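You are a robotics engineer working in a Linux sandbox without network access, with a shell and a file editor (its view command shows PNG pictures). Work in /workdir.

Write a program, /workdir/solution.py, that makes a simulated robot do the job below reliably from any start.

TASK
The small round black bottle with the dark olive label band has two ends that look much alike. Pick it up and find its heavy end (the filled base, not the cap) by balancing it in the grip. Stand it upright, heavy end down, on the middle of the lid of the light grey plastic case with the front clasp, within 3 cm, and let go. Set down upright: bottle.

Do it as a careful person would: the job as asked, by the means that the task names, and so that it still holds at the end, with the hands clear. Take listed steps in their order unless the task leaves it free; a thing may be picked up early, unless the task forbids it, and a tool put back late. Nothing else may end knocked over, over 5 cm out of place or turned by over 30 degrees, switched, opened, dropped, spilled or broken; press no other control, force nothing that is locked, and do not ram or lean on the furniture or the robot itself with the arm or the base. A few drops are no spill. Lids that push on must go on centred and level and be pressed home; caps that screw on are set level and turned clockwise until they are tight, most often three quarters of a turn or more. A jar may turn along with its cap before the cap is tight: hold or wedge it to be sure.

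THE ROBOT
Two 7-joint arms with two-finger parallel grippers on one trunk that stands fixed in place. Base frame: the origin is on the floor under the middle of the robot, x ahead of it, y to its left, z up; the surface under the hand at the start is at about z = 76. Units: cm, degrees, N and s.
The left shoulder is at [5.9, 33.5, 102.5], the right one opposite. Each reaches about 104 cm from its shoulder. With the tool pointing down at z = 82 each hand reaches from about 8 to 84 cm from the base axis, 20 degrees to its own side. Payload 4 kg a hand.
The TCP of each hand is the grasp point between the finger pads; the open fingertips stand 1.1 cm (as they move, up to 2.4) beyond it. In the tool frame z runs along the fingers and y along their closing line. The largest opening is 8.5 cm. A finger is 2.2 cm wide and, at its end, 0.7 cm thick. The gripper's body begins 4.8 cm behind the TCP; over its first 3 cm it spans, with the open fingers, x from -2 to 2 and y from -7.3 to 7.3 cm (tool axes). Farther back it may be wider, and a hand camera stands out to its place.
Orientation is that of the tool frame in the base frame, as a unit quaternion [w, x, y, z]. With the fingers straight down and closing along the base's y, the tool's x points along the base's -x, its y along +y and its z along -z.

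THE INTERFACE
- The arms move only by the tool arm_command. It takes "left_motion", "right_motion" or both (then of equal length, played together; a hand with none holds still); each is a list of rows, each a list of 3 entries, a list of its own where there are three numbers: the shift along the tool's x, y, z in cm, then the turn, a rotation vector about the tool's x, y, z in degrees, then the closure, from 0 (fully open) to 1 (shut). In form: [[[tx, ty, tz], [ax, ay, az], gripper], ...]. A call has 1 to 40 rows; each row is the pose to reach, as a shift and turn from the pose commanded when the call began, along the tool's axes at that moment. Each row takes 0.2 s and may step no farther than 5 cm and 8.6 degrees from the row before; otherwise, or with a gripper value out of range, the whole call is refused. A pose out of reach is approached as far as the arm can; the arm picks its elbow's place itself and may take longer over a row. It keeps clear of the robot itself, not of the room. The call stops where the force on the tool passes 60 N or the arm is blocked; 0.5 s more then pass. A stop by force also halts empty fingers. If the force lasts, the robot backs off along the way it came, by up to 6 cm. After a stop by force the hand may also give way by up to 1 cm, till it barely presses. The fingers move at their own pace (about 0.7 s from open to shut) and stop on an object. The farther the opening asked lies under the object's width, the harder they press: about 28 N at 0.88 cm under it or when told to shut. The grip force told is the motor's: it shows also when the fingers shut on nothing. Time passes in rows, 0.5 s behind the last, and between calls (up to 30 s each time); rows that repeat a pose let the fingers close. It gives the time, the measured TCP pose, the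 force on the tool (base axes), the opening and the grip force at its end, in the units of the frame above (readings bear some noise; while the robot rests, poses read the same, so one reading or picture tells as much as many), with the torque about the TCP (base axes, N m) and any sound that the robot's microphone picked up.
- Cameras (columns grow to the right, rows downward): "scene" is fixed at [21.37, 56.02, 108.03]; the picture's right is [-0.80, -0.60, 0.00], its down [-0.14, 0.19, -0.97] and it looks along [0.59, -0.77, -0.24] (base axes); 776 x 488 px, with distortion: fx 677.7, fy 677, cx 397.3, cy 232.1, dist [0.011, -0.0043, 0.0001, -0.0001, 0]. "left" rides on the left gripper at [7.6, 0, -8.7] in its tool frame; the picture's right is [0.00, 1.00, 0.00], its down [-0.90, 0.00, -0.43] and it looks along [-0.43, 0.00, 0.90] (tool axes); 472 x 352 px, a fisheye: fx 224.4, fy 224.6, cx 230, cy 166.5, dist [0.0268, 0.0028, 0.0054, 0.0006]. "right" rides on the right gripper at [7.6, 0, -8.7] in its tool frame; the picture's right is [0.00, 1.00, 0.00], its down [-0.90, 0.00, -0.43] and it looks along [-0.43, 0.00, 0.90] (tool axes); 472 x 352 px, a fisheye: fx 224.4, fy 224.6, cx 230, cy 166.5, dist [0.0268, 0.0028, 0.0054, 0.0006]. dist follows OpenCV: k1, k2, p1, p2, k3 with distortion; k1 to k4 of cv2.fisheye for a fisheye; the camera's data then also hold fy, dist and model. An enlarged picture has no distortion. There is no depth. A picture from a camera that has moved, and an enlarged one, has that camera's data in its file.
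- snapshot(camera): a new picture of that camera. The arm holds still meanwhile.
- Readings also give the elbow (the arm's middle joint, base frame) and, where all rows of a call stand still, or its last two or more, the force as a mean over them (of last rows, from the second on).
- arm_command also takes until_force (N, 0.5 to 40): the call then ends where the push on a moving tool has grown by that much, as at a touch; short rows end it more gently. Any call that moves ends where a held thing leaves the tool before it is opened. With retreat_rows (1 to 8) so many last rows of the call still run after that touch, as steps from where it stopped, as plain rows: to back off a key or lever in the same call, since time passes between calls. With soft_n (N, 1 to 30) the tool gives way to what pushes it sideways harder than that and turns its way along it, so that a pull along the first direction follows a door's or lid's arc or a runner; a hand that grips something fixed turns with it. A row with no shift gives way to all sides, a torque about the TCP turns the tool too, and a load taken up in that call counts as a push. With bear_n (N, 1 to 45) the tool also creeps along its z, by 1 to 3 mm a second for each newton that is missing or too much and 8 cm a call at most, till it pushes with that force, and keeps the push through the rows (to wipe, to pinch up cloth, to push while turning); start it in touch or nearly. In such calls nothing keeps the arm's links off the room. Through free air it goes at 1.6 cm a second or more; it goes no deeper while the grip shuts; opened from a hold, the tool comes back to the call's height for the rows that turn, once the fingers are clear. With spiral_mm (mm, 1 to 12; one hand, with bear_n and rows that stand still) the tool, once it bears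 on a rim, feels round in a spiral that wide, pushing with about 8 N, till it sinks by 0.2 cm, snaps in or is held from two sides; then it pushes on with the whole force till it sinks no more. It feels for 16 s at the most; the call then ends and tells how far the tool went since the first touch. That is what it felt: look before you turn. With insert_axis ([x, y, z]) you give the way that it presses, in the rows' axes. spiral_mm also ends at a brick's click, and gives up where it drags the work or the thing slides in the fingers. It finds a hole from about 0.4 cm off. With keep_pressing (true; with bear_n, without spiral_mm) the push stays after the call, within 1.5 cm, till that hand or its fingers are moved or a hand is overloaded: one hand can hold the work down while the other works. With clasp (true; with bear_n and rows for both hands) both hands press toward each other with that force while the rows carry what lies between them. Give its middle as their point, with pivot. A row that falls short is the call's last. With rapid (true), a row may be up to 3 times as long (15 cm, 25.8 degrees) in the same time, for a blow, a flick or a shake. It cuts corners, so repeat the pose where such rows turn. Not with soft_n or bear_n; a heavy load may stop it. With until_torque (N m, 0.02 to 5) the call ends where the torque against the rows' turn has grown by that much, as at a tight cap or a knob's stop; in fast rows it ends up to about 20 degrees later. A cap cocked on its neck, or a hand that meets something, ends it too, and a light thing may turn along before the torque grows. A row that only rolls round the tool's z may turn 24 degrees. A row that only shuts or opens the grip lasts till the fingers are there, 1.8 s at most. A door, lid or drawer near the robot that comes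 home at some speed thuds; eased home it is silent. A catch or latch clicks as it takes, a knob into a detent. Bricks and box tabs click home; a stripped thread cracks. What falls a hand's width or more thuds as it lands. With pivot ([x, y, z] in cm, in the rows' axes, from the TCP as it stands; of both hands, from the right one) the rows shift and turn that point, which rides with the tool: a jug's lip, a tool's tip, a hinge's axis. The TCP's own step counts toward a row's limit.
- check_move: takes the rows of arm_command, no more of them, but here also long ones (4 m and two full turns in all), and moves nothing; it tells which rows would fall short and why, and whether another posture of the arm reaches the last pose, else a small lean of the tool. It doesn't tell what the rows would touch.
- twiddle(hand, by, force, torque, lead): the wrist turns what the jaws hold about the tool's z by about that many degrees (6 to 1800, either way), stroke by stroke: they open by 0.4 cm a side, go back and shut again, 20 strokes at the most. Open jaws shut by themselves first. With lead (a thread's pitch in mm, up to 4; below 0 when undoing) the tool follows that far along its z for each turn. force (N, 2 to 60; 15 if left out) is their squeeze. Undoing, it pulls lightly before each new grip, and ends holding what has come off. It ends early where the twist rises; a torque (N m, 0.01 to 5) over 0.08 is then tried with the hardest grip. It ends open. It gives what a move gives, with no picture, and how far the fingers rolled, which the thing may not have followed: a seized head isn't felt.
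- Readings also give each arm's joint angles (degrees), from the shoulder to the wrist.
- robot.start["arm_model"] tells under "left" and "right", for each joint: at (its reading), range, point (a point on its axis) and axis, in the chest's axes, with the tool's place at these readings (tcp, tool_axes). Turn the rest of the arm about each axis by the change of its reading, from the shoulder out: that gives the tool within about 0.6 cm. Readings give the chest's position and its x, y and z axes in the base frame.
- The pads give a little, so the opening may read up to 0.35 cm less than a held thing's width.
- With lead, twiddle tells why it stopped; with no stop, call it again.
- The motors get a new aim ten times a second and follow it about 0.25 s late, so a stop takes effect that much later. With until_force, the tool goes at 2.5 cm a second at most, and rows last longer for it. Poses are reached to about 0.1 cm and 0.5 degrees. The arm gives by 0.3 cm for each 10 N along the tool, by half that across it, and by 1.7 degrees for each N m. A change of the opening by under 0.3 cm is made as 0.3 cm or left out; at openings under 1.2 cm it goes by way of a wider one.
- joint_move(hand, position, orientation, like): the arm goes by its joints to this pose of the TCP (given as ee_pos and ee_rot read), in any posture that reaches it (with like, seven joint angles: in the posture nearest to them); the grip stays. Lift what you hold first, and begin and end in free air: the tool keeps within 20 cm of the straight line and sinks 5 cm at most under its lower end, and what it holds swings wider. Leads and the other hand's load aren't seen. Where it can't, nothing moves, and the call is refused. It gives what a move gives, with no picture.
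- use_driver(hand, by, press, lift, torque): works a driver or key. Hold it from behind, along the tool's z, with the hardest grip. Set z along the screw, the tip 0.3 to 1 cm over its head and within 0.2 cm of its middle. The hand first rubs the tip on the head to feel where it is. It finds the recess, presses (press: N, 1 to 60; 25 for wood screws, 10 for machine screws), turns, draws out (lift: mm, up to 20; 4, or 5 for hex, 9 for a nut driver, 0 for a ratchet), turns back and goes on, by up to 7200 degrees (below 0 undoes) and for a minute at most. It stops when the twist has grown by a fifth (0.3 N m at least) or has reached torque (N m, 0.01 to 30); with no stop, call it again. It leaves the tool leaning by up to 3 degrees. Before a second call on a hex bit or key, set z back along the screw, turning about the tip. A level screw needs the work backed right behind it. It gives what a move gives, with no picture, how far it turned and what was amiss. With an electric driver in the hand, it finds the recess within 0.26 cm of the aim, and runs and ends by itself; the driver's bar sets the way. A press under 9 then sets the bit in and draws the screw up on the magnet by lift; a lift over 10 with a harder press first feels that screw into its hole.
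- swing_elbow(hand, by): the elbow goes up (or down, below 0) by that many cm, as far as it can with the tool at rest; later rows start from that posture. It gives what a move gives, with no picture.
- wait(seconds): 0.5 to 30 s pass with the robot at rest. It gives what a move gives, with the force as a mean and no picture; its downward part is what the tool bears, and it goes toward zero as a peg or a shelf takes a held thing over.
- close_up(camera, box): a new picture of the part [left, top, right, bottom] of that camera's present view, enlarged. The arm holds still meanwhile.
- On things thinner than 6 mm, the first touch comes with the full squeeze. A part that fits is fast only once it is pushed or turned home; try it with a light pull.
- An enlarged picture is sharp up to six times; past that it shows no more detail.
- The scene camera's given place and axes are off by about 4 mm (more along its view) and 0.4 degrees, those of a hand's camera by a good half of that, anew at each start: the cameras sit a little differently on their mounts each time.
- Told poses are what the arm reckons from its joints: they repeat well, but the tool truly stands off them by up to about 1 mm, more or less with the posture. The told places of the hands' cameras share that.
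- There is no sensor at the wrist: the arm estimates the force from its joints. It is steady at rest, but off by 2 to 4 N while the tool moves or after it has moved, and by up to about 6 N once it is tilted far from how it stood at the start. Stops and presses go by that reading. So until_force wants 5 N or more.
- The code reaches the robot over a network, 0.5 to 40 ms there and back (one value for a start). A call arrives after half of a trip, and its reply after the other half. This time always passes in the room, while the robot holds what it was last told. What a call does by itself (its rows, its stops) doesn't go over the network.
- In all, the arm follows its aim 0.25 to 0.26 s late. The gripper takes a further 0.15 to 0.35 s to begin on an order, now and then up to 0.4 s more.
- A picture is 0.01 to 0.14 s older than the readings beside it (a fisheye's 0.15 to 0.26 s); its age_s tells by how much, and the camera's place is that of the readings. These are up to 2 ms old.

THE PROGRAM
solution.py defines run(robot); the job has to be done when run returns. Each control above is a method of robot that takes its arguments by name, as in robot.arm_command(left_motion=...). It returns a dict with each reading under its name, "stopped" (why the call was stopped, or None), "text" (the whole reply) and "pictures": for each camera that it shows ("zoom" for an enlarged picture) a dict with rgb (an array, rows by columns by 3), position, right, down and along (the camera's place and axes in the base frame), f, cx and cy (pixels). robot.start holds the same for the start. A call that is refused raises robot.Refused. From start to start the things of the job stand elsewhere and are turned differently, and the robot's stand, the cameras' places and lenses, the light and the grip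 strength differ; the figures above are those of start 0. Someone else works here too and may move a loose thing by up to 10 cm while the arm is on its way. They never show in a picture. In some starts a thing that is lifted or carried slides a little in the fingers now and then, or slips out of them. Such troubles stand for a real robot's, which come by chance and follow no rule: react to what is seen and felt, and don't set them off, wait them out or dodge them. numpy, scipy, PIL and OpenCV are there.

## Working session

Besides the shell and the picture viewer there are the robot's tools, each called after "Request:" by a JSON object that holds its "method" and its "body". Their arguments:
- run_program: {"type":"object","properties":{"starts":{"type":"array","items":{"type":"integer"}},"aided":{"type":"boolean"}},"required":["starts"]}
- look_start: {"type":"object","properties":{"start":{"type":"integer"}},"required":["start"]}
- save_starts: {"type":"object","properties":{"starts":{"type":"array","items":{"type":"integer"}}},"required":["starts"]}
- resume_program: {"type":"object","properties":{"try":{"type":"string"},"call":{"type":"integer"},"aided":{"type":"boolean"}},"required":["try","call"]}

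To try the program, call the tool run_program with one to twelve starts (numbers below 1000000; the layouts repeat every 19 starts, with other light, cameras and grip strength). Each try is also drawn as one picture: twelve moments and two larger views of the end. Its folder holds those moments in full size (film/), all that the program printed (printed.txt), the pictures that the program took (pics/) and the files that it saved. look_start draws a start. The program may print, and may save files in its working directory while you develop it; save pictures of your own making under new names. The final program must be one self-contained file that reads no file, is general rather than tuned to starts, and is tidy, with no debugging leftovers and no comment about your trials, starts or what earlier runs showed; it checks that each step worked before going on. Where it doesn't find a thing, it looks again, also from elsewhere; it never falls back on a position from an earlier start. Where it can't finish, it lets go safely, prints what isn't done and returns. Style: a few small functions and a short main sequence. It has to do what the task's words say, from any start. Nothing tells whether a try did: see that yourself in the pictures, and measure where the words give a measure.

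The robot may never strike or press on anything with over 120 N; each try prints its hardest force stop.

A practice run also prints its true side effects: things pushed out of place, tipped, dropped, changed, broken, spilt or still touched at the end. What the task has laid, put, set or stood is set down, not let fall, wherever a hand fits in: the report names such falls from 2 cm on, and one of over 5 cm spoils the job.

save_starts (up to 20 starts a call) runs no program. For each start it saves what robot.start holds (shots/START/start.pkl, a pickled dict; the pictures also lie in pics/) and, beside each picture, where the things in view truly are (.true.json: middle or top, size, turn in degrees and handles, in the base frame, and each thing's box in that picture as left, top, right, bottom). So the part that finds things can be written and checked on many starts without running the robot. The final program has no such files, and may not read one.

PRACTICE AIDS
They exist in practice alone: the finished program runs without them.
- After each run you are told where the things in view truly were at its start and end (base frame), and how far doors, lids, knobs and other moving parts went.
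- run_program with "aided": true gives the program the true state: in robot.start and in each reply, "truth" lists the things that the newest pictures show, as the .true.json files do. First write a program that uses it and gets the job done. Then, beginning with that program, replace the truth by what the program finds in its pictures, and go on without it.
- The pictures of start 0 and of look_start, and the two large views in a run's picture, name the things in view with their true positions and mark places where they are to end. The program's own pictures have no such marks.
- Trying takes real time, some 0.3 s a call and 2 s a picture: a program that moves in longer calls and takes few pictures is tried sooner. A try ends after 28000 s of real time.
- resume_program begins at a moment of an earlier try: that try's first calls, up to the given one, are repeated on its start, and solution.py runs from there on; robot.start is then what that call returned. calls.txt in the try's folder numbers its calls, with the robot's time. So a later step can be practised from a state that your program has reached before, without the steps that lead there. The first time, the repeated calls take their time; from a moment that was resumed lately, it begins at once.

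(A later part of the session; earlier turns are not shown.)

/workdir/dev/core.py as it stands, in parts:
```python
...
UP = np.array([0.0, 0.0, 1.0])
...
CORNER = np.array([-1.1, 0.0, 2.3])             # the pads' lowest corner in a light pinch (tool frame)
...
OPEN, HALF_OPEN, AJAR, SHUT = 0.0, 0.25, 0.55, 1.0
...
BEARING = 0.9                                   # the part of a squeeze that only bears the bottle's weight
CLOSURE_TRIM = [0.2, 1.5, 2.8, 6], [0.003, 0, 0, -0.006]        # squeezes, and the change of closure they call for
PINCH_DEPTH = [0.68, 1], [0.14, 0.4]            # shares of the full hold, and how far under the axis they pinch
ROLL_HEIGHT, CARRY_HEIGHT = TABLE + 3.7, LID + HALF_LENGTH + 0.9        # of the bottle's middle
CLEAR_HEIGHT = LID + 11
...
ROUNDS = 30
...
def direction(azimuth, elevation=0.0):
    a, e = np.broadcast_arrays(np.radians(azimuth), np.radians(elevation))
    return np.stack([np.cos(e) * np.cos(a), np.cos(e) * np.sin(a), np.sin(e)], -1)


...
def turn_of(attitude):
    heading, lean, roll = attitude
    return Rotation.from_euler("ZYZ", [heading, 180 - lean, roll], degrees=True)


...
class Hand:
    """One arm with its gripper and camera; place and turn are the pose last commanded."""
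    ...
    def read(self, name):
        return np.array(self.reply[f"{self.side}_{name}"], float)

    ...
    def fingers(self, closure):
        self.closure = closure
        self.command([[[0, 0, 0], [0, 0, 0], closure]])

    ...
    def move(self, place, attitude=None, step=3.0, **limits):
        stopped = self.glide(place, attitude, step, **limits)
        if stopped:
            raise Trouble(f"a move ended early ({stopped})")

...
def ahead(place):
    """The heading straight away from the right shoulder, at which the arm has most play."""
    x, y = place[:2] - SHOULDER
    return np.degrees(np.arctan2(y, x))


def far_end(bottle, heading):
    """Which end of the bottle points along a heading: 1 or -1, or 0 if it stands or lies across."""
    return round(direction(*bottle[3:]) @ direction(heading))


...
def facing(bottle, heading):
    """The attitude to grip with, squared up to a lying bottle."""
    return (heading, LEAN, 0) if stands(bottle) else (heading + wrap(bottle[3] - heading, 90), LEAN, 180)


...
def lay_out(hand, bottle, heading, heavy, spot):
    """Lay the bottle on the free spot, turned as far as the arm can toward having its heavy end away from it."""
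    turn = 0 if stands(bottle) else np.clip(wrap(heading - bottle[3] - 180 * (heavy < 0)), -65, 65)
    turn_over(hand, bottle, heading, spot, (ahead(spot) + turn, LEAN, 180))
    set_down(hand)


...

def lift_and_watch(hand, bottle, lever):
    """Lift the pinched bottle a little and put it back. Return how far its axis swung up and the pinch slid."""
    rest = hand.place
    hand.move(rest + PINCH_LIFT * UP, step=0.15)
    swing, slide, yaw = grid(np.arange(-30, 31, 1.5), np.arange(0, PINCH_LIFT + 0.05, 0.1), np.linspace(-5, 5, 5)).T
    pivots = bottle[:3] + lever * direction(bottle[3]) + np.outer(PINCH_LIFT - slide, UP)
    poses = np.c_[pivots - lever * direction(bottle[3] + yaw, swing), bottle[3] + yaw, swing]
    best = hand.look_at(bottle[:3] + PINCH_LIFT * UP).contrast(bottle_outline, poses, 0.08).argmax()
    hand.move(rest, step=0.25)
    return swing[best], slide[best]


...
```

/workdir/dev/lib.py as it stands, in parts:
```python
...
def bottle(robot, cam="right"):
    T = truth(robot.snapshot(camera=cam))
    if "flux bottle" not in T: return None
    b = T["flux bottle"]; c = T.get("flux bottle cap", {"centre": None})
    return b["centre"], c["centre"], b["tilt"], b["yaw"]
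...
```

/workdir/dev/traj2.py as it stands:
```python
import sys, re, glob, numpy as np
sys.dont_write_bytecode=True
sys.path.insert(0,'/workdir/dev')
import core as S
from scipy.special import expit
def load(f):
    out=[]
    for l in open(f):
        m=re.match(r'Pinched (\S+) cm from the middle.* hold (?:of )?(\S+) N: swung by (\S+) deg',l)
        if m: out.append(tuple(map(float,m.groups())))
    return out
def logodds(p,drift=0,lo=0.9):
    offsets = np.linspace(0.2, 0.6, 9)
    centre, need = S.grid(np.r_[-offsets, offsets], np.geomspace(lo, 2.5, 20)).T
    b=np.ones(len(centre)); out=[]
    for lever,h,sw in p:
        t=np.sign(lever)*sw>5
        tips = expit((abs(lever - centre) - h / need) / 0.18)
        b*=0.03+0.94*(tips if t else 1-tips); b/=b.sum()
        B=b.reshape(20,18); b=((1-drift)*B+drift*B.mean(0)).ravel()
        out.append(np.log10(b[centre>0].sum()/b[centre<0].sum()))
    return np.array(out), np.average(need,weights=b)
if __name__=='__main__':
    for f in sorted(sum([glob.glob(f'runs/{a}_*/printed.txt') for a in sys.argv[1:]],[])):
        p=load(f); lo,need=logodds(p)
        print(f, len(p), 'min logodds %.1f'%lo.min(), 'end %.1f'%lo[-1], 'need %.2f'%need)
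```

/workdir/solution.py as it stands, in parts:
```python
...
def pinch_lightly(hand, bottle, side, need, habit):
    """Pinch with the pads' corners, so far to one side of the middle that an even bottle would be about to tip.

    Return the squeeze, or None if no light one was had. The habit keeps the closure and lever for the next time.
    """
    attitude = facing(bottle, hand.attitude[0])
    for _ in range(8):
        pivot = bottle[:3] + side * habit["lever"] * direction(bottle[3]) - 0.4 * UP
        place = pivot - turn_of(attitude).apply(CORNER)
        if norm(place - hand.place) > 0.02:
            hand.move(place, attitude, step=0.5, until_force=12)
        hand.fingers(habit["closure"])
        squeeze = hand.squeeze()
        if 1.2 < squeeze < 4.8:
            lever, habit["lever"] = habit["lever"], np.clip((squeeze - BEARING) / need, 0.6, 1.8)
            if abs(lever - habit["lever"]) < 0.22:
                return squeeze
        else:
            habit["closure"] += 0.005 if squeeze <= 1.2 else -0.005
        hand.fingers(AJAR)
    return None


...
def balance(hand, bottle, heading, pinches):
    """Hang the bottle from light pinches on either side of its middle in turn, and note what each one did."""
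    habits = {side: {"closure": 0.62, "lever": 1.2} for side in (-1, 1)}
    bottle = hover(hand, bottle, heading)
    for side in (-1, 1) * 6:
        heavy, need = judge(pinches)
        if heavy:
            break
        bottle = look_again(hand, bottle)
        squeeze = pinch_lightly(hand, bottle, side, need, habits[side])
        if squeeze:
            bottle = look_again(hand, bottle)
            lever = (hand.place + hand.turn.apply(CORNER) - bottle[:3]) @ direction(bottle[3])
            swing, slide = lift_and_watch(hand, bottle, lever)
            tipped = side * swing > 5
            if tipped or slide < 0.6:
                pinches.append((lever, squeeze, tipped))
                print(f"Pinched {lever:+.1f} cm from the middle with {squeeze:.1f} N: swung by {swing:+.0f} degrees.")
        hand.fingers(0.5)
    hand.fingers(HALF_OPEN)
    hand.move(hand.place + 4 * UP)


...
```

Request:
{"method": "resume_program", "body": {"try": "039_start77", "call": 69}}

```text
start 77: the program ran to its end; ended at 308 s after 225 calls; force stops 0; side effects: none; picture: runs/048_start77/film.png
truly, at the start (base frame, cm): flux bottle middle [63.1, -11.6, 77.6], turned -93.0 degrees; socket set case middle [66.3, 8.6, 78.0], turned -106.0 degrees; flux bottle cap middle [61.5, -11.5, 77.7], turned -93.0 degrees; desk display middle [72.0, -12.0, 81.0], turned -91.0 degrees; loyalty card middle [82.4, 26.4, 76.0], turned -101.0 degrees; extension cord middle [82.0, -20.3, 76.4]; black patch cable middle [78.3, 49.1, 76.3]; plastic vial middle [86.3, 35.9, 76.4], turned -86.0 degrees; white dimmer knob middle [89.2, 17.6, 81.4], turned to 0.0 degrees (shut 0.0, open 300.0); narrow screw tin lid middle [91.7, 31.6, 83.4], turned -90.0 degrees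; white dimmer middle [89.2, 17.6, 79.3], turned -82.0 degrees; extension cord socket middle [89.2, -29.3, 77.2], turned 20.0 degrees; string light bundle middle [84.6, -46.2, 78.2], turned -78.0 degrees; narrow screw tin middle [91.7, 31.6, 81.8], turned -90.0 degrees; wide screw tin lid middle [91.0, 31.5, 79.6], turned -90.0 degrees; screw bag middle [84.5, 8.9, 76.5], its own corners [[79.8, 7.5, 76.5], [85.9, 4.2, 76.4], [89.0, 10.1, 76.5], [83.1, 13.3, 76.6]], 100% lying open
truly, at the end (base frame, cm): flux bottle middle [63.1, -11.4, 77.6], turned -94.0 degrees; socket set case middle [66.3, 8.6, 78.0], turned -106.0 degrees; flux bottle cap middle [61.5, -11.3, 77.7], turned -94.0 degrees; desk display middle [72.0, -12.0, 81.0], turned -91.0 degrees; extension cord middle [82.0, -20.3, 76.4]; extension cord middle [86.0, -6.6, 76.6]; long screwdriver middle [92.4, 3.0, 77.1], turned 67.0 degrees; screw bag middle [84.5, 8.9, 76.5], its own corners [[79.8, 7.5, 76.5], [85.9, 4.2, 76.4], [89.0, 10.1, 76.5], [83.1, 13.3, 76.6]], 100% lying open; mounting screw middle [85.2, 7.8, 76.2], turned 18.0 degrees; mounting screw middle [84.7, 8.7, 76.3], turned 13.0 degrees; mounting screw middle [84.3, 9.7, 76.3], turned 6.0 degrees; extension cord socket middle [89.2, -29.3, 77.2], turned 20.0 degrees; wire stripper middle [94.6, -0.1, 76.5], turned 68.0 degrees; wire stripper handle middle [95.6, -2.9, 76.5], turned to 0.0 degrees (shut 0.0, open 18.0); near clamp screw middle [89.0, 10.8, 78.7], turned to 0.0 degrees (shut 720.0, open 0.0); clamp strap middle [90.2, 10.9, 78.5], slid to 0.01 (shut 0.2, open 0.0)
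truly, parts that move: white dimmer knob turns from 0 (shut) to 300 (open) degrees: 0 at the start, 0 to 0 on the way, 0 at the end; wire stripper handle turns from 0 (shut) to 18 (open) degrees: 0 at the start, 0 to 0 on the way, 0 at the end; spinner wheel turns from 0 (shut) to 360 (open) degrees: -0 at the start, -0 to -0 on the way, -0 at the end; near clamp screw turns from 720 (shut) to 0 (open) degrees: 0 at the start, 0 to 0 on the way, 0 at the end; clamp strap slides from 2 (shut) to 0 (open) mm: 0.1 at the start, 0.1 to 0.1 on the way, 0.1 at the end
0.627 0.5 [3.4, 0.4, 3.5, 0.3, 3.2, 0.3, 3.3]
0.627 0.55 [0.2, 3.2, 0.5, 3.0, 0.5, 3.0, 0.6]
0.627 0.45 [3.0, 0.4, 3.2, 0.5, 3.3, 0.6, 3.2]
0.627 0.25 [0.5, 3.0, 0.4, 3.3, 0.4, 3.3, 0.7]
0.624 0.5 [0.1, 0.1, 0.1, 0.1, 0.0, 0.1, 0.0]
0.624 0.55 [0.1, 0.0, 0.1, 0.0, 0.1, 2.6, 0.5]
0.624 0.45 [0.1, 0.0, 0.1, 0.1, 0.1, 0.1, 0.0]
0.624 0.25 [0.0, 0.1, 3.1, 0.5, 0.0, 0.1, 0.1]
```

```bash
cd /workdir; cp dev/final_v2.py solution.py
```

```text
(no output)
```

```bash
cd /workdir; python3 - <<'E'
s=open('dev/final_v2.py').read()
def rep(a,b):
    global s
    assert s.count(a)==1,a
    s=s.replace(a,b)
rep('''ROLL_HEIGHT, CARRY''','''CLOSURE_TRIM = [0.2, 1.5, 2.5, 6], [0.003, 0, 0, -0.006]        # squeezes, and the change of closure they call for
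ROLL_HEIGHT, CARRY''')
a=s.index('    Return the squeeze, or None if no light'); b=s.index('def lift_and_watch')
s=s[:a]+'''    Return the squeeze, or None if no light one was had. The habit keeps the closure and the squeeze to expect.
    """
    attitude = facing(bottle, hand.attitude[0])
    lever = side * np.clip((habit["squeeze"] - BEARING) / need, 0.6, 1.8)
    pivot = bottle[:3] + lever * direction(bottle[3]) - 0.4 * UP
    hand.move(pivot - turn_of(attitude).apply(CORNER), attitude, step=0.5, until_force=12)
    for _ in range(8):
        hand.fingers(habit["closure"])
        squeeze = hand.squeeze()
        habit["closure"] += np.interp(squeeze, *CLOSURE_TRIM)
        if 1.2 < squeeze < 4.8:
            habit["squeeze"] = (habit["squeeze"] + squeeze) / 2
            return squeeze
        hand.fingers(AJAR)
    return None


'''+s[b:]
rep('''{"closure": 0.62, "lever": 1.2}''','''{"closure": 0.623, "squeeze": 2.2}''')
open('dev/core.py','w').write(s)
E
cat > dev/multi.py <<'E'

# ---- dev: repeated verdicts both ways round
import json
LOG = open("log.txt", "w"); PH = [0]; N = [0]; SQ = []; REPS = 3
_sq = Hand.squeeze
def _squeeze(self):
    s = _sq(self); SQ.append((round(self.closure, 4), round(s, 2))); return s
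Hand.squeeze = _squeeze
_lw = lift_and_watch
def lift_and_watch(hand, bottle, lever):
    o = _lw(hand, bottle, lever)
    LOG.write(json.dumps(dict(ph=PH[0], n=N[0], far=int(far_end(bottle, hand.attitude[0]) * np.sign(lever)), lever=round(lever, 2), s=SQ[-1][1], swing=o[0], slide=round(o[1], 1), sq=SQ)) + "\n"); LOG.flush(); SQ.clear(); return o
_judge, _bal = judge, balance
def judge(p): return (-1, 1.5) if PH[0] == 1 else _judge(p)
class Stop(BaseException): pass
def stand_on_lid(hand, watcher, bottle, heading, heavy, spot, case):
    if abs(heading - ahead(bottle)) > 45: return lay_out(hand, bottle, heading, heavy, spot)
    PH[0] = 2
_print = print
def print(*a):
    if not a[0].startswith("Pinched"): _print(*a)
def balance(hand, bottle, heading, pinches):
    _bal(hand, bottle, heading, pinches)
    heavy = _judge(pinches)[0]
    if heavy:
        _print("phase", PH[0], "verdict", heavy, "after", len(pinches)); pinches.clear(); N[0] += 1
        if N[0] == REPS: PH[0] = 1
        if N[0] == 2 * REPS: raise Stop
_run = run; ROUNDS = 22
def run(robot):
    try: _run(robot)
    except Stop: pass
E
cat dev/core.py dev/multi.py > solution.py
```

```text
(no output)
```

Request:
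{"method": "run_program", "body": {"starts": [77,82,76,79,85,78], "aided": true}}

```text
start 77: the program ran to its end; ended at 1303 s after 1816 calls; force stops 0; side effects: none; picture: runs/049_start77/film.png
truly, at the start (base frame, cm): flux bottle middle [63.1, -11.6, 77.6], turned -93.0 degrees; socket set case middle [66.3, 8.6, 78.0], turned -106.0 degrees; flux bottle cap middle [61.5, -11.5, 77.7], turned -93.0 degrees; desk display middle [72.0, -12.0, 81.0], turned -91.0 degrees; loyalty card middle [82.4, 26.4, 76.0], turned -101.0 degrees; extension cord middle [82.0, -20.3, 76.4]; black patch cable middle [78.3, 49.1, 76.3]; plastic vial middle [86.3, 35.9, 76.4], turned -86.0 degrees; white dimmer knob middle [89.2, 17.6, 81.4], turned to 0.0 degrees (shut 0.0, open 300.0); narrow screw tin lid middle [91.7, 31.6, 83.4], turned -90.0 degrees; white dimmer middle [89.2, 17.6, 79.3], turned -82.0 degrees; extension cord socket middle [89.2, -29.3, 77.2], turned 20.0 degrees; string light bundle middle [84.6, -46.2, 78.2], turned -78.0 degrees; narrow screw tin middle [91.7, 31.6, 81.8], turned -90.0 degrees; wide screw tin lid middle [91.0, 31.5, 79.6], turned -90.0 degrees; screw bag middle [84.5, 8.9, 76.5], its own corners [[79.8, 7.5, 76.5], [85.9, 4.2, 76.4], [89.0, 10.1, 76.5], [83.1, 13.3, 76.6]], 100% lying open
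truly, at the end (base frame, cm): flux bottle middle [62.3, -15.6, 77.7], turned 129.0 degrees; socket set case middle [66.3, 8.6, 78.0], turned -106.0 degrees; flux bottle cap middle [63.5, -14.6, 77.7], turned 129.0 degrees; desk display middle [72.0, -12.0, 81.0], turned -91.0 degrees; extension cord middle [82.0, -20.3, 76.4]; extension cord middle [86.0, -6.6, 76.6]; long screwdriver middle [92.4, 3.0, 77.1], turned 67.0 degrees; extension cord socket middle [89.2, -29.3, 77.2], turned 20.0 degrees; screw bag middle [84.5, 8.9, 76.5], its own corners [[79.8, 7.5, 76.5], [85.9, 4.2, 76.4], [89.0, 10.1, 76.5], [83.1, 13.3, 76.6]], 100% lying open; wire stripper middle [94.6, -0.1, 76.5], turned 68.0 degrees; wire stripper handle middle [95.6, -2.9, 76.5], turned to 0.0 degrees (shut 0.0, open 18.0); near clamp screw middle [89.0, 10.8, 78.7], turned to 0.0 degrees (shut 720.0, open 0.0); spinner wheel middle [99.3, -6.6, 76.7], turned to -0.0 degrees (shut 0.0, open 360.0); fidget spinner middle [99.3, -6.6, 76.7], turned 14.0 degrees; clamp strap middle [90.2, 10.9, 78.5], slid to 0.01 (shut 0.2, open 0.0); string light bundle middle [84.6, -46.2, 78.2], turned -78.0 degrees
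truly, parts that move: white dimmer knob turns from 0 (shut) to 300 (open) degrees: 0 at the start, 0 to 0 on the way, 0 at the end; wire stripper handle turns from 0 (shut) to 18 (open) degrees: 0 at the start, 0 to 0 on the way, 0 at the end; spinner wheel turns from 0 (shut) to 360 (open) degrees: -0 at the start, -0 to -0 on the way, -0 at the end; clamp strap slides from 2 (shut) to 0 (open) mm: 0.1 at the start, 0.1 to 0.1 on the way, 0.1 at the end; near clamp screw turns from 720 (shut) to 0 (open) degrees: 0 at the start, 0 to 0 on the way, 0 at the end; far clamp screw turns from 720 (shut) to 0 (open) degrees: 0 at the start, 0 to 0 on the way, 0 at the end
phase 0 verdict 1 after 9
phase 0 verdict 1 after 14
phase 0 verdict 1 after 6
phase 2 verdict 1 after 11
phase 2 verdict 1 after 8
phase 2 verdict 1 after 33

start 82: the program ran to its end; ended at 3126 s after 4138 calls; force stops 0; side effects: none; picture: runs/049_start82/film.png
truly, at the start (base frame, cm): flux bottle middle [68.1, -16.6, 77.6], turned -93.0 degrees; socket set case middle [68.1, 4.6, 78.0], turned 128.0 degrees; flux bottle cap middle [66.5, -16.5, 77.7], turned -93.0 degrees; desk display middle [77.0, -17.0, 81.0], turned -91.0 degrees; extension cord middle [87.0, -25.3, 76.4]; loyalty card middle [87.4, 21.4, 76.0], turned -101.0 degrees
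truly, at the end (base frame, cm): flux bottle middle [65.9, -19.0, 77.6], turned 119.0 degrees; socket set case middle [68.1, 4.6, 78.0], turned 128.0 degrees; flux bottle cap middle [67.3, -18.3, 77.7], turned 119.0 degrees; desk display middle [77.0, -17.0, 81.0], turned -91.0 degrees; extension cord middle [87.0, -25.3, 76.4]; extension cord middle [91.0, -11.7, 76.6]; long screwdriver middle [97.4, -2.0, 77.1], turned 67.0 degrees; extension cord socket middle [94.2, -34.4, 77.2], turned 20.0 degrees; screw bag middle [89.5, 3.9, 76.5], its own corners [[84.8, 2.5, 76.5], [90.9, -0.8, 76.4], [94.0, 5.1, 76.5], [88.1, 8.3, 76.6]], 100% lying open; mounting screw middle [90.2, 2.8, 76.2], turned 18.0 degrees; mounting screw middle [89.7, 3.7, 76.3], turned 13.0 degrees; mounting screw middle [89.3, 4.7, 76.3], turned 6.0 degrees; wire stripper middle [99.6, -5.1, 76.5], turned 68.0 degrees; wire stripper handle middle [100.6, -7.9, 76.5], turned to 0.0 degrees (shut 0.0, open 18.0); near clamp screw middle [94.0, 5.8, 78.7], turned to 0.0 degrees (shut 720.0, open 0.0); clamp strap middle [95.2, 5.9, 78.5], slid to 0.01 (shut 0.2, open 0.0)
truly, parts that move: near clamp screw turns from 720 (shut) to 0 (open) degrees: 0 at the start, 0 to 0 on the way, 0 at the end; wire stripper handle turns from 0 (shut) to 18 (open) degrees: 0 at the start, 0 to 0 on the way, 0 at the end; spinner wheel turns from 0 (shut) to 360 (open) degrees: -0 at the start, -0 to -0 on the way, -0 at the end; clamp strap slides from 2 (shut) to 0 (open) mm: 0.1 at the start, 0.1 to 0.1 on the way, 0.1 at the end; far clamp screw turns from 720 (shut) to 0 (open) degrees: 0 at the start, 0 to 0 on the way, 0 at the end; white dimmer knob turns from 0 (shut) to 300 (open) degrees: 0 at the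 start, 0 to 0 on the way, 0 at the end; first plate screw turns from 1080 (shut) to 0 (open) degrees: 1080 at the start, 1080 to 1080 on the way, 1080 at the end
phase 0 verdict 1 after 59
phase 0 verdict 1 after 12
phase 0 verdict 1 after 51
phase 2 verdict 1 after 12
phase 2 verdict 1 after 40
phase 2 verdict 1 after 21

start 76: the program ran to its end; ended at 830 s after 1150 calls; force stops 0; side effects: none; picture: runs/049_start76/film.png
truly, at the start (base frame, cm): flux bottle middle [68.1, -6.6, 77.6], turned -93.0 degrees; socket set case middle [72.8, 14.0, 78.0], turned -79.0 degrees; flux bottle cap middle [66.5, -6.5, 77.7], turned -93.0 degrees; desk display middle [77.0, -7.0, 81.0], turned -91.0 degrees; extension cord middle [87.0, -15.3, 76.4]; string light bundle middle [89.6, -41.2, 78.2], turned -78.0 degrees; extension cord socket middle [94.2, -24.3, 77.2], turned 20.0 degrees
truly, at the end (base frame, cm): flux bottle middle [64.4, -8.1, 77.6], turned 133.0 degrees; socket set case middle [72.8, 14.0, 78.0], turned -79.0 degrees; flux bottle cap middle [65.6, -7.0, 77.7], turned 133.0 degrees; desk display middle [77.0, -7.0, 81.0], turned -91.0 degrees; extension cord middle [87.0, -15.3, 76.4]; extension cord middle [91.0, -1.6, 76.6]; long screwdriver middle [97.4, 8.0, 77.1], turned 67.0 degrees; extension cord socket middle [94.2, -24.3, 77.2], turned 20.0 degrees; screw bag middle [89.5, 13.9, 76.5], its own corners [[84.8, 12.5, 76.5], [90.9, 9.2, 76.4], [94.0, 15.1, 76.5], [88.1, 18.3, 76.6]], 100% lying open; mounting screw middle [90.2, 12.8, 76.2], turned 18.0 degrees; mounting screw middle [89.7, 13.7, 76.3], turned 13.0 degrees; mounting screw middle [89.3, 14.7, 76.3], turned 6.0 degrees; wire stripper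 middle [99.6, 4.9, 76.5], turned 68.0 degrees; wire stripper handle middle [100.6, 2.1, 76.5], turned to 0.0 degrees (shut 0.0, open 18.0); near clamp screw middle [94.0, 15.8, 78.7], turned to 0.0 degrees (shut 720.0, open 0.0); clamp strap middle [95.2, 15.9, 78.5], slid to 0.01 (shut 0.2, open 0.0)
truly, parts that move: near clamp screw turns from 720 (shut) to 0 (open) degrees: 0 at the start, 0 to 0 on the way, 0 at the end; wire stripper handle turns from 0 (shut) to 18 (open) degrees: 0 at the start, 0 to 0 on the way, 0 at the end; clamp strap slides from 2 (shut) to 0 (open) mm: 0.1 at the start, 0.1 to 0.1 on the way, 0.1 at the end
phase 0 verdict 1 after 7
phase 0 verdict 1 after 11
phase 0 verdict 1 after 8
phase 2 verdict 1 after 8
phase 2 verdict 1 after 7
phase 2 verdict 1 after 12

start 79: the program ran to its end; ended at 2000 s after 2705 calls; force stops 0; side effects: none; picture: runs/049_start79/film.png
truly, at the start (base frame, cm): flux bottle middle [63.1, -6.6, 77.6], turned -93.0 degrees; socket set case middle [67.4, 14.6, 78.0], turned -63.0 degrees; flux bottle cap middle [61.5, -6.5, 77.7], turned -93.0 degrees; desk display middle [72.0, -7.0, 81.0], turned -91.0 degrees; extension cord middle [82.0, -15.3, 76.4]; loyalty card middle [82.4, 31.4, 76.0], turned -101.0 degrees; screw bag middle [84.5, 13.9, 76.5], its own corners [[79.8, 12.5, 76.5], [85.9, 9.2, 76.4], [89.0, 15.1, 76.5], [83.1, 18.3, 76.6]], 100% lying open; white dimmer knob middle [89.2, 22.6, 81.4], turned to 0.0 degrees (shut 0.0, open 300.0)
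truly, at the end (base frame, cm): flux bottle middle [64.1, -12.0, 77.7], turned 107.0 degrees; socket set case middle [67.4, 14.6, 78.0], turned -63.0 degrees; flux bottle cap middle [65.7, -11.6, 77.7], turned 107.0 degrees; desk display middle [72.0, -7.0, 81.0], turned -91.0 degrees; extension cord middle [82.0, -15.3, 76.4]; extension cord middle [86.0, -1.7, 76.6]; extension cord socket middle [89.2, -24.4, 77.2], turned 20.0 degrees; long screwdriver middle [92.4, 8.0, 77.1], turned 67.0 degrees; mounting screw middle [85.2, 12.8, 76.2], turned 18.0 degrees; screw bag middle [84.5, 13.9, 76.5], its own corners [[79.8, 12.5, 76.5], [85.9, 9.2, 76.4], [89.0, 15.1, 76.5], [83.1, 18.3, 76.6]], 100% lying open; mounting screw middle [84.7, 13.7, 76.3], turned 13.0 degrees; wire stripper middle [94.6, 4.9, 76.5], turned 68.0 degrees; mounting screw middle [84.3, 14.7, 76.3], turned 6.0 degrees; wire stripper handle middle [95.6, 2.1, 76.5], turned to 0.0 degrees (shut 0.0, open 18.0); string light bundle middle [84.6, -41.2, 78.2], turned -78.0 degrees; cord label card middle [100.4, -9.4, 76.0], its own corners [[96.9, -5.9, 76.0], [96.5, -12.5, 76.0], [103.9, -13.0, 76.0], [104.3, -6.4, 76.0]], 100% lying open
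truly, parts that move: white dimmer knob turns from 0 (shut) to 300 (open) degrees: 0 at the start, 0 to 0 on the way, 0 at the end; wire stripper handle turns from 0 (shut) to 18 (open) degrees: 0 at the start, 0 to 0 on the way, 0 at the end; spinner wheel turns from 0 (shut) to 360 (open) degrees: -0 at the start, -0 to -0 on the way, -0 at the end; clamp strap slides from 2 (shut) to 0 (open) mm: 0.1 at the start, 0.1 to 0.1 on the way, 0.1 at the end; near clamp screw turns from 720 (shut) to 0 (open) degrees: 0 at the start, 0 to 0 on the way, 0 at the end; far clamp screw turns from 720 (shut) to 0 (open) degrees: 0 at the start, 0 to 0 on the way, 0 at the end
phase 0 verdict 1 after 20
phase 0 verdict 1 after 8
phase 0 verdict 1 after 7
phase 2 verdict 1 after 33
phase 2 verdict 1 after 10
phase 2 verdict 1 after 45

start 85: the program ran to its end; ended at 1769 s after 2469 calls; force stops 0; side effects: none; picture: runs/049_start85/film.png
truly, at the start (base frame, cm): flux bottle middle [68.1, -16.6, 77.6], turned -93.0 degrees; socket set case middle [71.5, 6.3, 78.0], turned -95.0 degrees; flux bottle cap middle [66.5, -16.5, 77.7], turned -93.0 degrees; desk display middle [77.0, -17.0, 81.0], turned -91.0 degrees; extension cord middle [87.0, -25.3, 76.4]
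truly, at the end (base frame, cm): flux bottle middle [64.5, -18.3, 77.7], turned -99.0 degrees; socket set case middle [71.5, 6.3, 78.0], turned -95.0 degrees; flux bottle cap middle [62.9, -18.0, 77.7], turned -99.0 degrees; desk display middle [77.0, -17.0, 81.0], turned -91.0 degrees; extension cord middle [87.0, -25.3, 76.4]; extension cord middle [91.0, -11.7, 76.6]; long screwdriver middle [97.4, -2.0, 77.1], turned 67.0 degrees; screw bag middle [89.5, 3.9, 76.5], its own corners [[84.8, 2.5, 76.5], [90.9, -0.8, 76.4], [94.0, 5.1, 76.5], [88.1, 8.3, 76.6]], 100% lying open; mounting screw middle [90.2, 2.8, 76.2], turned 18.0 degrees; mounting screw middle [89.7, 3.7, 76.3], turned 13.0 degrees; mounting screw middle [89.3, 4.7, 76.3], turned 6.0 degrees; extension cord socket middle [94.2, -34.4, 77.2], turned 20.0 degrees; wire stripper middle [99.6, -5.1, 76.5], turned 68.0 degrees; near clamp screw middle [94.0, 5.8, 78.7], turned to 0.0 degrees (shut 720.0, open 0.0); wire stripper handle middle [100.6, -7.9, 76.5], turned to 0.0 degrees (shut 0.0, open 18.0); clamp strap middle [95.2, 5.9, 78.5], slid to 0.01 (shut 0.2, open 0.0)
truly, parts that move: near clamp screw turns from 720 (shut) to 0 (open) degrees: 0 at the start, 0 to 0 on the way, 0 at the end; wire stripper handle turns from 0 (shut) to 18 (open) degrees: 0 at the start, 0 to 0 on the way, 0 at the end; clamp strap slides from 2 (shut) to 0 (open) mm: 0.1 at the start, 0.1 to 0.1 on the way, 0.1 at the end
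phase 0 verdict 1 after 8
phase 0 verdict 1 after 19
phase 0 verdict 1 after 13
phase 2 verdict 1 after 33
phase 2 verdict 1 after 23
phase 2 verdict 1 after 21

start 78: the program ran to its end; ended at 1262 s after 1718 calls; force stops 0; side effects: none; picture: runs/049_start78/film.png
truly, at the start (base frame, cm): flux bottle middle [68.1, -16.6, 77.6], turned -93.0 degrees; socket set case middle [70.2, 6.2, 78.0], turned -69.0 degrees; flux bottle cap middle [66.5, -16.5, 77.7], turned -93.0 degrees; desk display middle [77.0, -17.0, 81.0], turned -91.0 degrees; extension cord middle [87.0, -25.3, 76.4]; loyalty card middle [87.4, 21.4, 76.0], turned -101.0 degrees
truly, at the end (base frame, cm): flux bottle middle [64.8, -18.2, 77.6], turned 132.0 degrees; socket set case middle [70.2, 6.2, 78.0], turned -69.0 degrees; flux bottle cap middle [66.0, -17.1, 77.7], turned 132.0 degrees; desk display middle [77.0, -17.0, 81.0], turned -91.0 degrees; extension cord middle [87.0, -25.3, 76.4]; extension cord middle [91.0, -11.7, 76.6]; long screwdriver middle [97.4, -2.0, 77.1], turned 67.0 degrees; extension cord socket middle [94.2, -34.4, 77.2], turned 20.0 degrees; screw bag middle [89.5, 3.9, 76.5], its own corners [[84.8, 2.5, 76.5], [90.9, -0.8, 76.4], [94.0, 5.1, 76.5], [88.1, 8.3, 76.6]], 100% lying open; mounting screw middle [90.2, 2.8, 76.2], turned 18.0 degrees; mounting screw middle [89.7, 3.7, 76.3], turned 13.0 degrees; mounting screw middle [89.3, 4.7, 76.3], turned 6.0 degrees; wire stripper middle [99.6, -5.1, 76.5], turned 68.0 degrees; wire stripper handle middle [100.6, -7.9, 76.5], turned to 0.0 degrees (shut 0.0, open 18.0); near clamp screw middle [94.0, 5.8, 78.7], turned to 0.0 degrees (shut 720.0, open 0.0); clamp strap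 middle [95.2, 5.9, 78.5], slid to 0.01 (shut 0.2, open 0.0)
truly, parts that move: near clamp screw turns from 720 (shut) to 0 (open) degrees: 0 at the start, 0 to 0 on the way, 0 at the end; wire stripper handle turns from 0 (shut) to 18 (open) degrees: 0 at the start, 0 to 0 on the way, 0 at the end; clamp strap slides from 2 (shut) to 0 (open) mm: 0.1 at the start, 0.1 to 0.1 on the way, 0.1 at the end
phase 0 verdict 1 after 10
phase 0 verdict 1 after 12
phase 0 verdict 1 after 12
phase 2 verdict 1 after 16
phase 2 verdict 1 after 14
phase 2 verdict 1 after 13
```

```bash
cd /workdir; cp dev/final_v2.py solution.py; cat > dev/mv.py <<'E'
import json,glob,sys,itertools,numpy as np
sys.dont_write_bytecode=True
sys.path.insert(0,'dev')
from traj2 import logodds
for f in sorted(glob.glob(f'runs/{sys.argv[1]}_*/log.txt')):
    D=[json.loads(l) for l in open(f)]; print(f)
    for n,g in itertools.groupby(D,key=lambda d:d['n']):
        g=list(g); p=[(d['lever'],d['s']-0.9,d['swing']) for d in g if np.sign(d['lever'])*d['swing']>5 or d['slide']<0.6]
        lo,need=logodds(p)
        print('  ph',g[0]['ph'],'lifts',len(g),'sq',sum(len(d['sq']) for d in g),'min %.1f need %.1f'%(lo.min(),need), ' '.join('%+.1f/%.1f%s'%(d['lever'],d['s'],'T' if np.sign(d['lever'])*d['swing']>5 else '.' if d['slide']<0.6 else 'x') for d in g[:int(sys.argv[2])]))
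E
python3 dev/mv.py 049 14
```

```text
runs/049_start76/log.txt
  ph 0 lifts 7 sq 7 min 0.4 need 1.7 -0.8/1.7T +0.7/1.9. -0.7/2.0T +0.6/1.9. -0.6/1.9T +0.6/2.3. -0.6/2.1T
  ph 0 lifts 11 sq 13 min -0.1 need 1.8 -0.8/3.8. +0.8/2.1. -1.6/3.3T +0.7/2.9. -1.4/3.5T +0.9/1.4. -1.4/3.1T +0.6/1.4T -1.2/3.0T +0.6/1.6. -1.2/3.0T
  ph 0 lifts 8 sq 8 min -0.1 need 1.4 -0.9/3.3. +0.9/1.7. -1.3/2.6T +0.7/1.3. -1.4/2.9T +0.6/1.8. -1.3/2.8T +0.5/1.9.
  ph 2 lifts 8 sq 8 min -0.1 need 2.0 -0.8/1.4T +0.8/1.7T -0.6/2.8T +0.6/1.8. -0.7/2.3T +0.5/1.4. -0.7/2.1T +0.5/1.5.
  ph 2 lifts 7 sq 9 min 0.8 need 1.9 -0.8/2.5T +0.6/2.1. -0.8/2.3T +0.6/3.4. -0.8/2.5T +0.9/1.9. -0.8/2.6T
  ph 2 lifts 12 sq 14 min -0.1 need 1.8 -0.8/3.7. +0.8/1.8. -1.5/3.5T +0.6/3.0. -1.4/2.9T +1.0/2.1T -1.2/1.9T +0.7/1.8. -0.9/1.8T +0.6/1.7. -0.7/1.8T +0.6/1.9.
runs/049_start77/log.txt
  ph 0 lifts 9 sq 9 min -0.7 need 1.2 -0.8/2.0. +0.9/1.7. -1.0/2.2T +0.7/2.1. -1.0/1.7T +0.9/1.7. -0.8/2.1T +0.8/1.9. -0.9/2.2T
  ph 0 lifts 14 sq 18 min -0.0 need 1.0 -0.8/3.9. +0.8/2.1. -1.5/2.5T +0.8/1.3. -1.4/2.8. +0.8/1.2. -1.8/2.9T +0.6/3.0. -1.8/3.4. +1.4/3.4. -1.8/3.4T +1.8/3.5. -1.2/2.3T +1.2/2.1.
  ph 0 lifts 6 sq 6 min 0.8 need 1.9 -0.8/2.4T +0.7/1.9. -0.8/2.1T +0.7/2.1. -0.7/2.5T +0.6/2.0.
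  ph 2 lifts 11 sq 18 min -0.0 need 1.5 -0.8/4.0. +0.9/2.4. -1.6/3.6. +1.2/2.9. -1.8/3.7T +1.3/3.7. -1.8/3.2T +1.6/3.0. -1.8/4.0T +1.5/2.9. -1.8/3.3T
  ph 2 lifts 8 sq 10 min 0.8 need 1.7 -0.9/2.9T +0.7/1.6. -0.9/2.6. +0.6/1.4. -1.2/2.4T +0.6/2.1. -1.1/3.1T +0.6/1.7.
  ph 2 lifts 33 sq 42 min -1.9 need 1.1 -0.8/1.9. +1.0/2.2. -1.0/1.6T +1.1/1.8T -0.7/1.8. +0.9/2.7. -0.9/1.8. +1.4/1.9T -0.8/2.0. +1.2/2.1. -1.1/1.3. +1.2/1.8T -1.3/3.1T +1.3/2.0T
runs/049_start78/log.txt
  ph 0 lifts 10 sq 12 min -0.4 need 1.1 -0.8/2.5. +0.9/1.9. -1.2/2.5. +1.1/2.0. -1.5/2.9T +1.0/1.2. -1.7/3.3T +0.6/1.3. -1.8/3.1T +0.6/3.0.
  ph 0 lifts 12 sq 20 min -0.3 need 1.4 -0.8/2.7. +0.9/1.8. -1.3/3.0. +1.0/3.4. -1.7/3.4T +1.4/3.9. -1.8/3.7T +1.7/3.7. -1.8/4.0T +1.8/3.6. -1.8/3.3T +1.8/3.5.
  ph 0 lifts 12 sq 17 min -0.4 need 1.4 -0.8/2.5. +0.9/1.8. -1.2/2.8T +0.8/1.7. -1.3/3.2. +0.9/1.6. -1.8/3.6T +0.7/3.3. -1.8/3.7T +1.2/3.8. -1.8/3.9T +1.6/3.2.
  ph 2 lifts 16 sq 19 min 0.2 need 1.3 -0.8/1.4T +0.8/1.2. -0.6/1.7. +0.6/2.2. -0.7/2.9. +0.9/1.6. -1.3/3.8. +0.8/3.5. -1.7/3.6T +1.4/3.7. -1.8/3.4T +1.7/1.3T -1.0/2.9. +1.1/2.0.
  ph 2 lifts 14 sq 21 min -0.3 need 1.2 -1.0/2.7. +0.9/2.0. -1.3/2.9. +1.1/1.3. -1.7/3.6. +0.7/3.3. -1.8/3.9T +1.4/3.8. -1.8/3.3T +1.8/3.1. -1.8/3.5T +1.8/3.9. -1.1/2.0T +1.0/2.5.
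  ph 2 lifts 14 sq 16 min -0.3 need 1.4 -0.8/2.7. +0.9/1.7. -1.2/3.1T +0.7/1.6. -1.4/3.2. +0.7/1.2x -1.7/3.6T +0.6/1.3. -1.8/3.2T +0.6/3.3. -1.7/3.0T +1.0/1.5T -1.0/2.3T +0.9/1.8.
runs/049_start79/log.txt
  ph 0 lifts 20 sq 27 min 0.5 need 1.3 -0.8/1.9T +0.8/2.2. -0.7/1.5T +0.8/1.4T -0.6/1.6T +0.6/1.9. -0.6/2.4. +0.7/1.5T -0.7/2.4. +0.6/1.5. -1.0/1.5T +0.6/1.3T -1.0/1.8T +0.9/1.5.
  ph 0 lifts 8 sq 11 min 0.4 need 1.4 -0.8/1.7T +0.8/1.9. -0.7/1.7T +0.7/2.3. -0.6/1.6T +0.8/1.2. -0.6/1.5T +0.6/1.4.
  ph 0 lifts 7 sq 9 min 0.4 need 1.5 -0.8/1.7T +0.8/1.5. -0.7/1.3T +0.6/2.1. -0.6/1.4T +0.7/1.3. -0.6/1.9T
  ph 2 lifts 33 sq 51 min -1.1 need 1.1 -0.7/2.2. +0.9/1.6T -0.8/2.4. +0.7/1.4. -1.1/1.3T +0.6/2.3. -0.8/2.6. +1.0/1.6T -1.1/1.7T +0.7/1.5. -1.0/2.4. +0.7/1.6. -1.3/2.6. +1.3/2.0T
  ph 2 lifts 10 sq 12 min -0.5 need 1.0 -0.8/2.3. +0.9/1.4. -1.1/1.5T +0.7/1.4. -0.9/2.3. +0.7/1.4. -1.2/1.8T +0.6/1.4. -1.1/2.6. +0.6/1.4.
  ph 2 lifts 45 sq 68 min -0.9 need 1.0 -0.8/2.2. +0.9/1.7T -0.8/1.4T +0.7/2.1. -0.7/2.6. +0.9/1.5T -1.0/1.5T +0.7/2.1. -0.8/1.5T +0.8/2.4. -0.7/1.5T +1.0/2.1. -1.1/1.4T +1.1/1.7T
runs/049_start82/log.txt
  ph 0 lifts 59 sq 95 min -0.5 need 1.1 -0.8/2.2. +0.9/2.1. -1.1/2.5. +1.2/1.5. -1.4/2.8T +0.9/1.5. -1.7/3.0. +0.8/3.5. -1.8/3.8T +1.6/3.5. -1.8/3.5. +1.9/3.5. -1.3/3.1. +1.3/1.9T
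  ph 0 lifts 12 sq 18 min -0.2 need 1.4 -0.8/2.9. +0.9/1.6. -1.4/2.9. +0.9/1.4. -1.8/3.1T +0.7/3.5. -1.9/3.9T +1.3/3.7. -1.8/3.6T +1.7/3.7. -1.8/3.5T +1.9/4.0.
  ph 0 lifts 51 sq 77 min -0.5 need 1.1 -0.8/2.2. +0.9/2.5. -1.1/2.4. +1.3/2.1. -1.5/3.5. +1.2/1.3T -1.9/3.2. +0.9/3.2. -1.8/3.5. +1.7/3.6. -1.9/3.8. +1.8/3.3. -1.4/2.8. +1.4/1.6T
  ph 2 lifts 12 sq 12 min -0.0 need 1.6 -0.8/1.6T +0.8/1.6T -0.6/2.1T +0.6/1.7. -0.6/2.2T +0.6/2.0. -0.6/2.7. +0.6/2.1. -0.8/2.6. +0.7/2.0. -1.0/2.7T +0.6/2.3.
  ph 2 lifts 41 sq 58 min -0.8 need 1.0 -0.8/1.9. +0.9/2.1. -0.9/2.1. +1.2/2.0. -1.1/2.0. +1.3/2.0. -1.2/2.3T +1.1/2.0. -1.3/2.5. +1.2/1.8. -1.5/2.2T +1.1/3.2. -1.4/2.4x +1.4/1.8T
  ph 2 lifts 21 sq 32 min -0.1 need 1.3 -0.9/3.3. +0.9/2.1. -1.4/3.3. +1.1/3.4. -1.8/3.6T +1.4/1.3T -1.8/3.7T +0.7/3.7. -1.8/3.8. +1.5/3.4. -1.8/3.3. +1.8/3.5. -1.1/3.2. +1.1/1.4.
runs/049_start85/log.txt
  ph 0 lifts 8 sq 8 min -0.4 need 1.1 -0.8/2.4. +0.9/1.9. -1.1/2.1T +0.9/1.8. -1.1/2.3T +0.9/2.0. -1.2/2.2T +0.9/1.9.
  ph 0 lifts 19 sq 27 min -0.5 need 1.1 -0.8/2.3. +0.9/2.1. -1.1/2.1. +1.2/1.5. -1.2/2.7. +0.9/1.5. -1.6/2.4T +0.8/2.8. -1.6/2.9T +1.3/3.5. -1.8/3.9. +1.8/3.7. -1.3/2.3T +1.3/1.3T
  ph 0 lifts 14 sq 16 min -0.7 need 1.1 -0.8/2.7. +0.9/2.5. -1.2/2.1. +1.3/1.8. -1.4/2.7T +1.1/2.0. -1.4/2.8T +1.0/1.6. -1.6/3.3T +0.7/1.2x -1.8/3.1. +0.6/3.2. -1.2/1.2T +1.2/2.1.
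  ph 2 lifts 33 sq 40 min -0.2 need 1.3 -0.8/3.0. +0.9/1.9. -1.3/2.1T +0.8/2.2. -1.1/1.7T +0.9/1.9. -0.9/1.7. +1.0/1.9. -0.9/1.9. +1.1/2.0. -1.0/1.9. +1.1/1.9. -1.4/2.2T +1.3/1.6T
  ph 2 lifts 23 sq 26 min -0.4 need 1.3 -0.8/2.4. +0.9/1.5. -1.1/2.0T +0.7/1.7. -1.1/2.1. +0.8/2.0. -1.2/1.8T +0.9/2.1T -0.9/1.9T +1.0/2.0T -0.8/2.3. +1.0/1.9. -1.2/2.2T +1.1/1.9T
  ph 2 lifts 21 sq 24 min -0.3 need 1.2 -0.9/3.1. +0.9/1.2T -1.1/2.1T +0.5/1.9. -1.0/2.0. +0.8/2.0. -1.1/2.4. +1.0/1.6T -1.2/2.1T +0.7/1.9. -1.2/1.9. +0.9/1.7. -1.3/1.6T +1.3/3.0.
```

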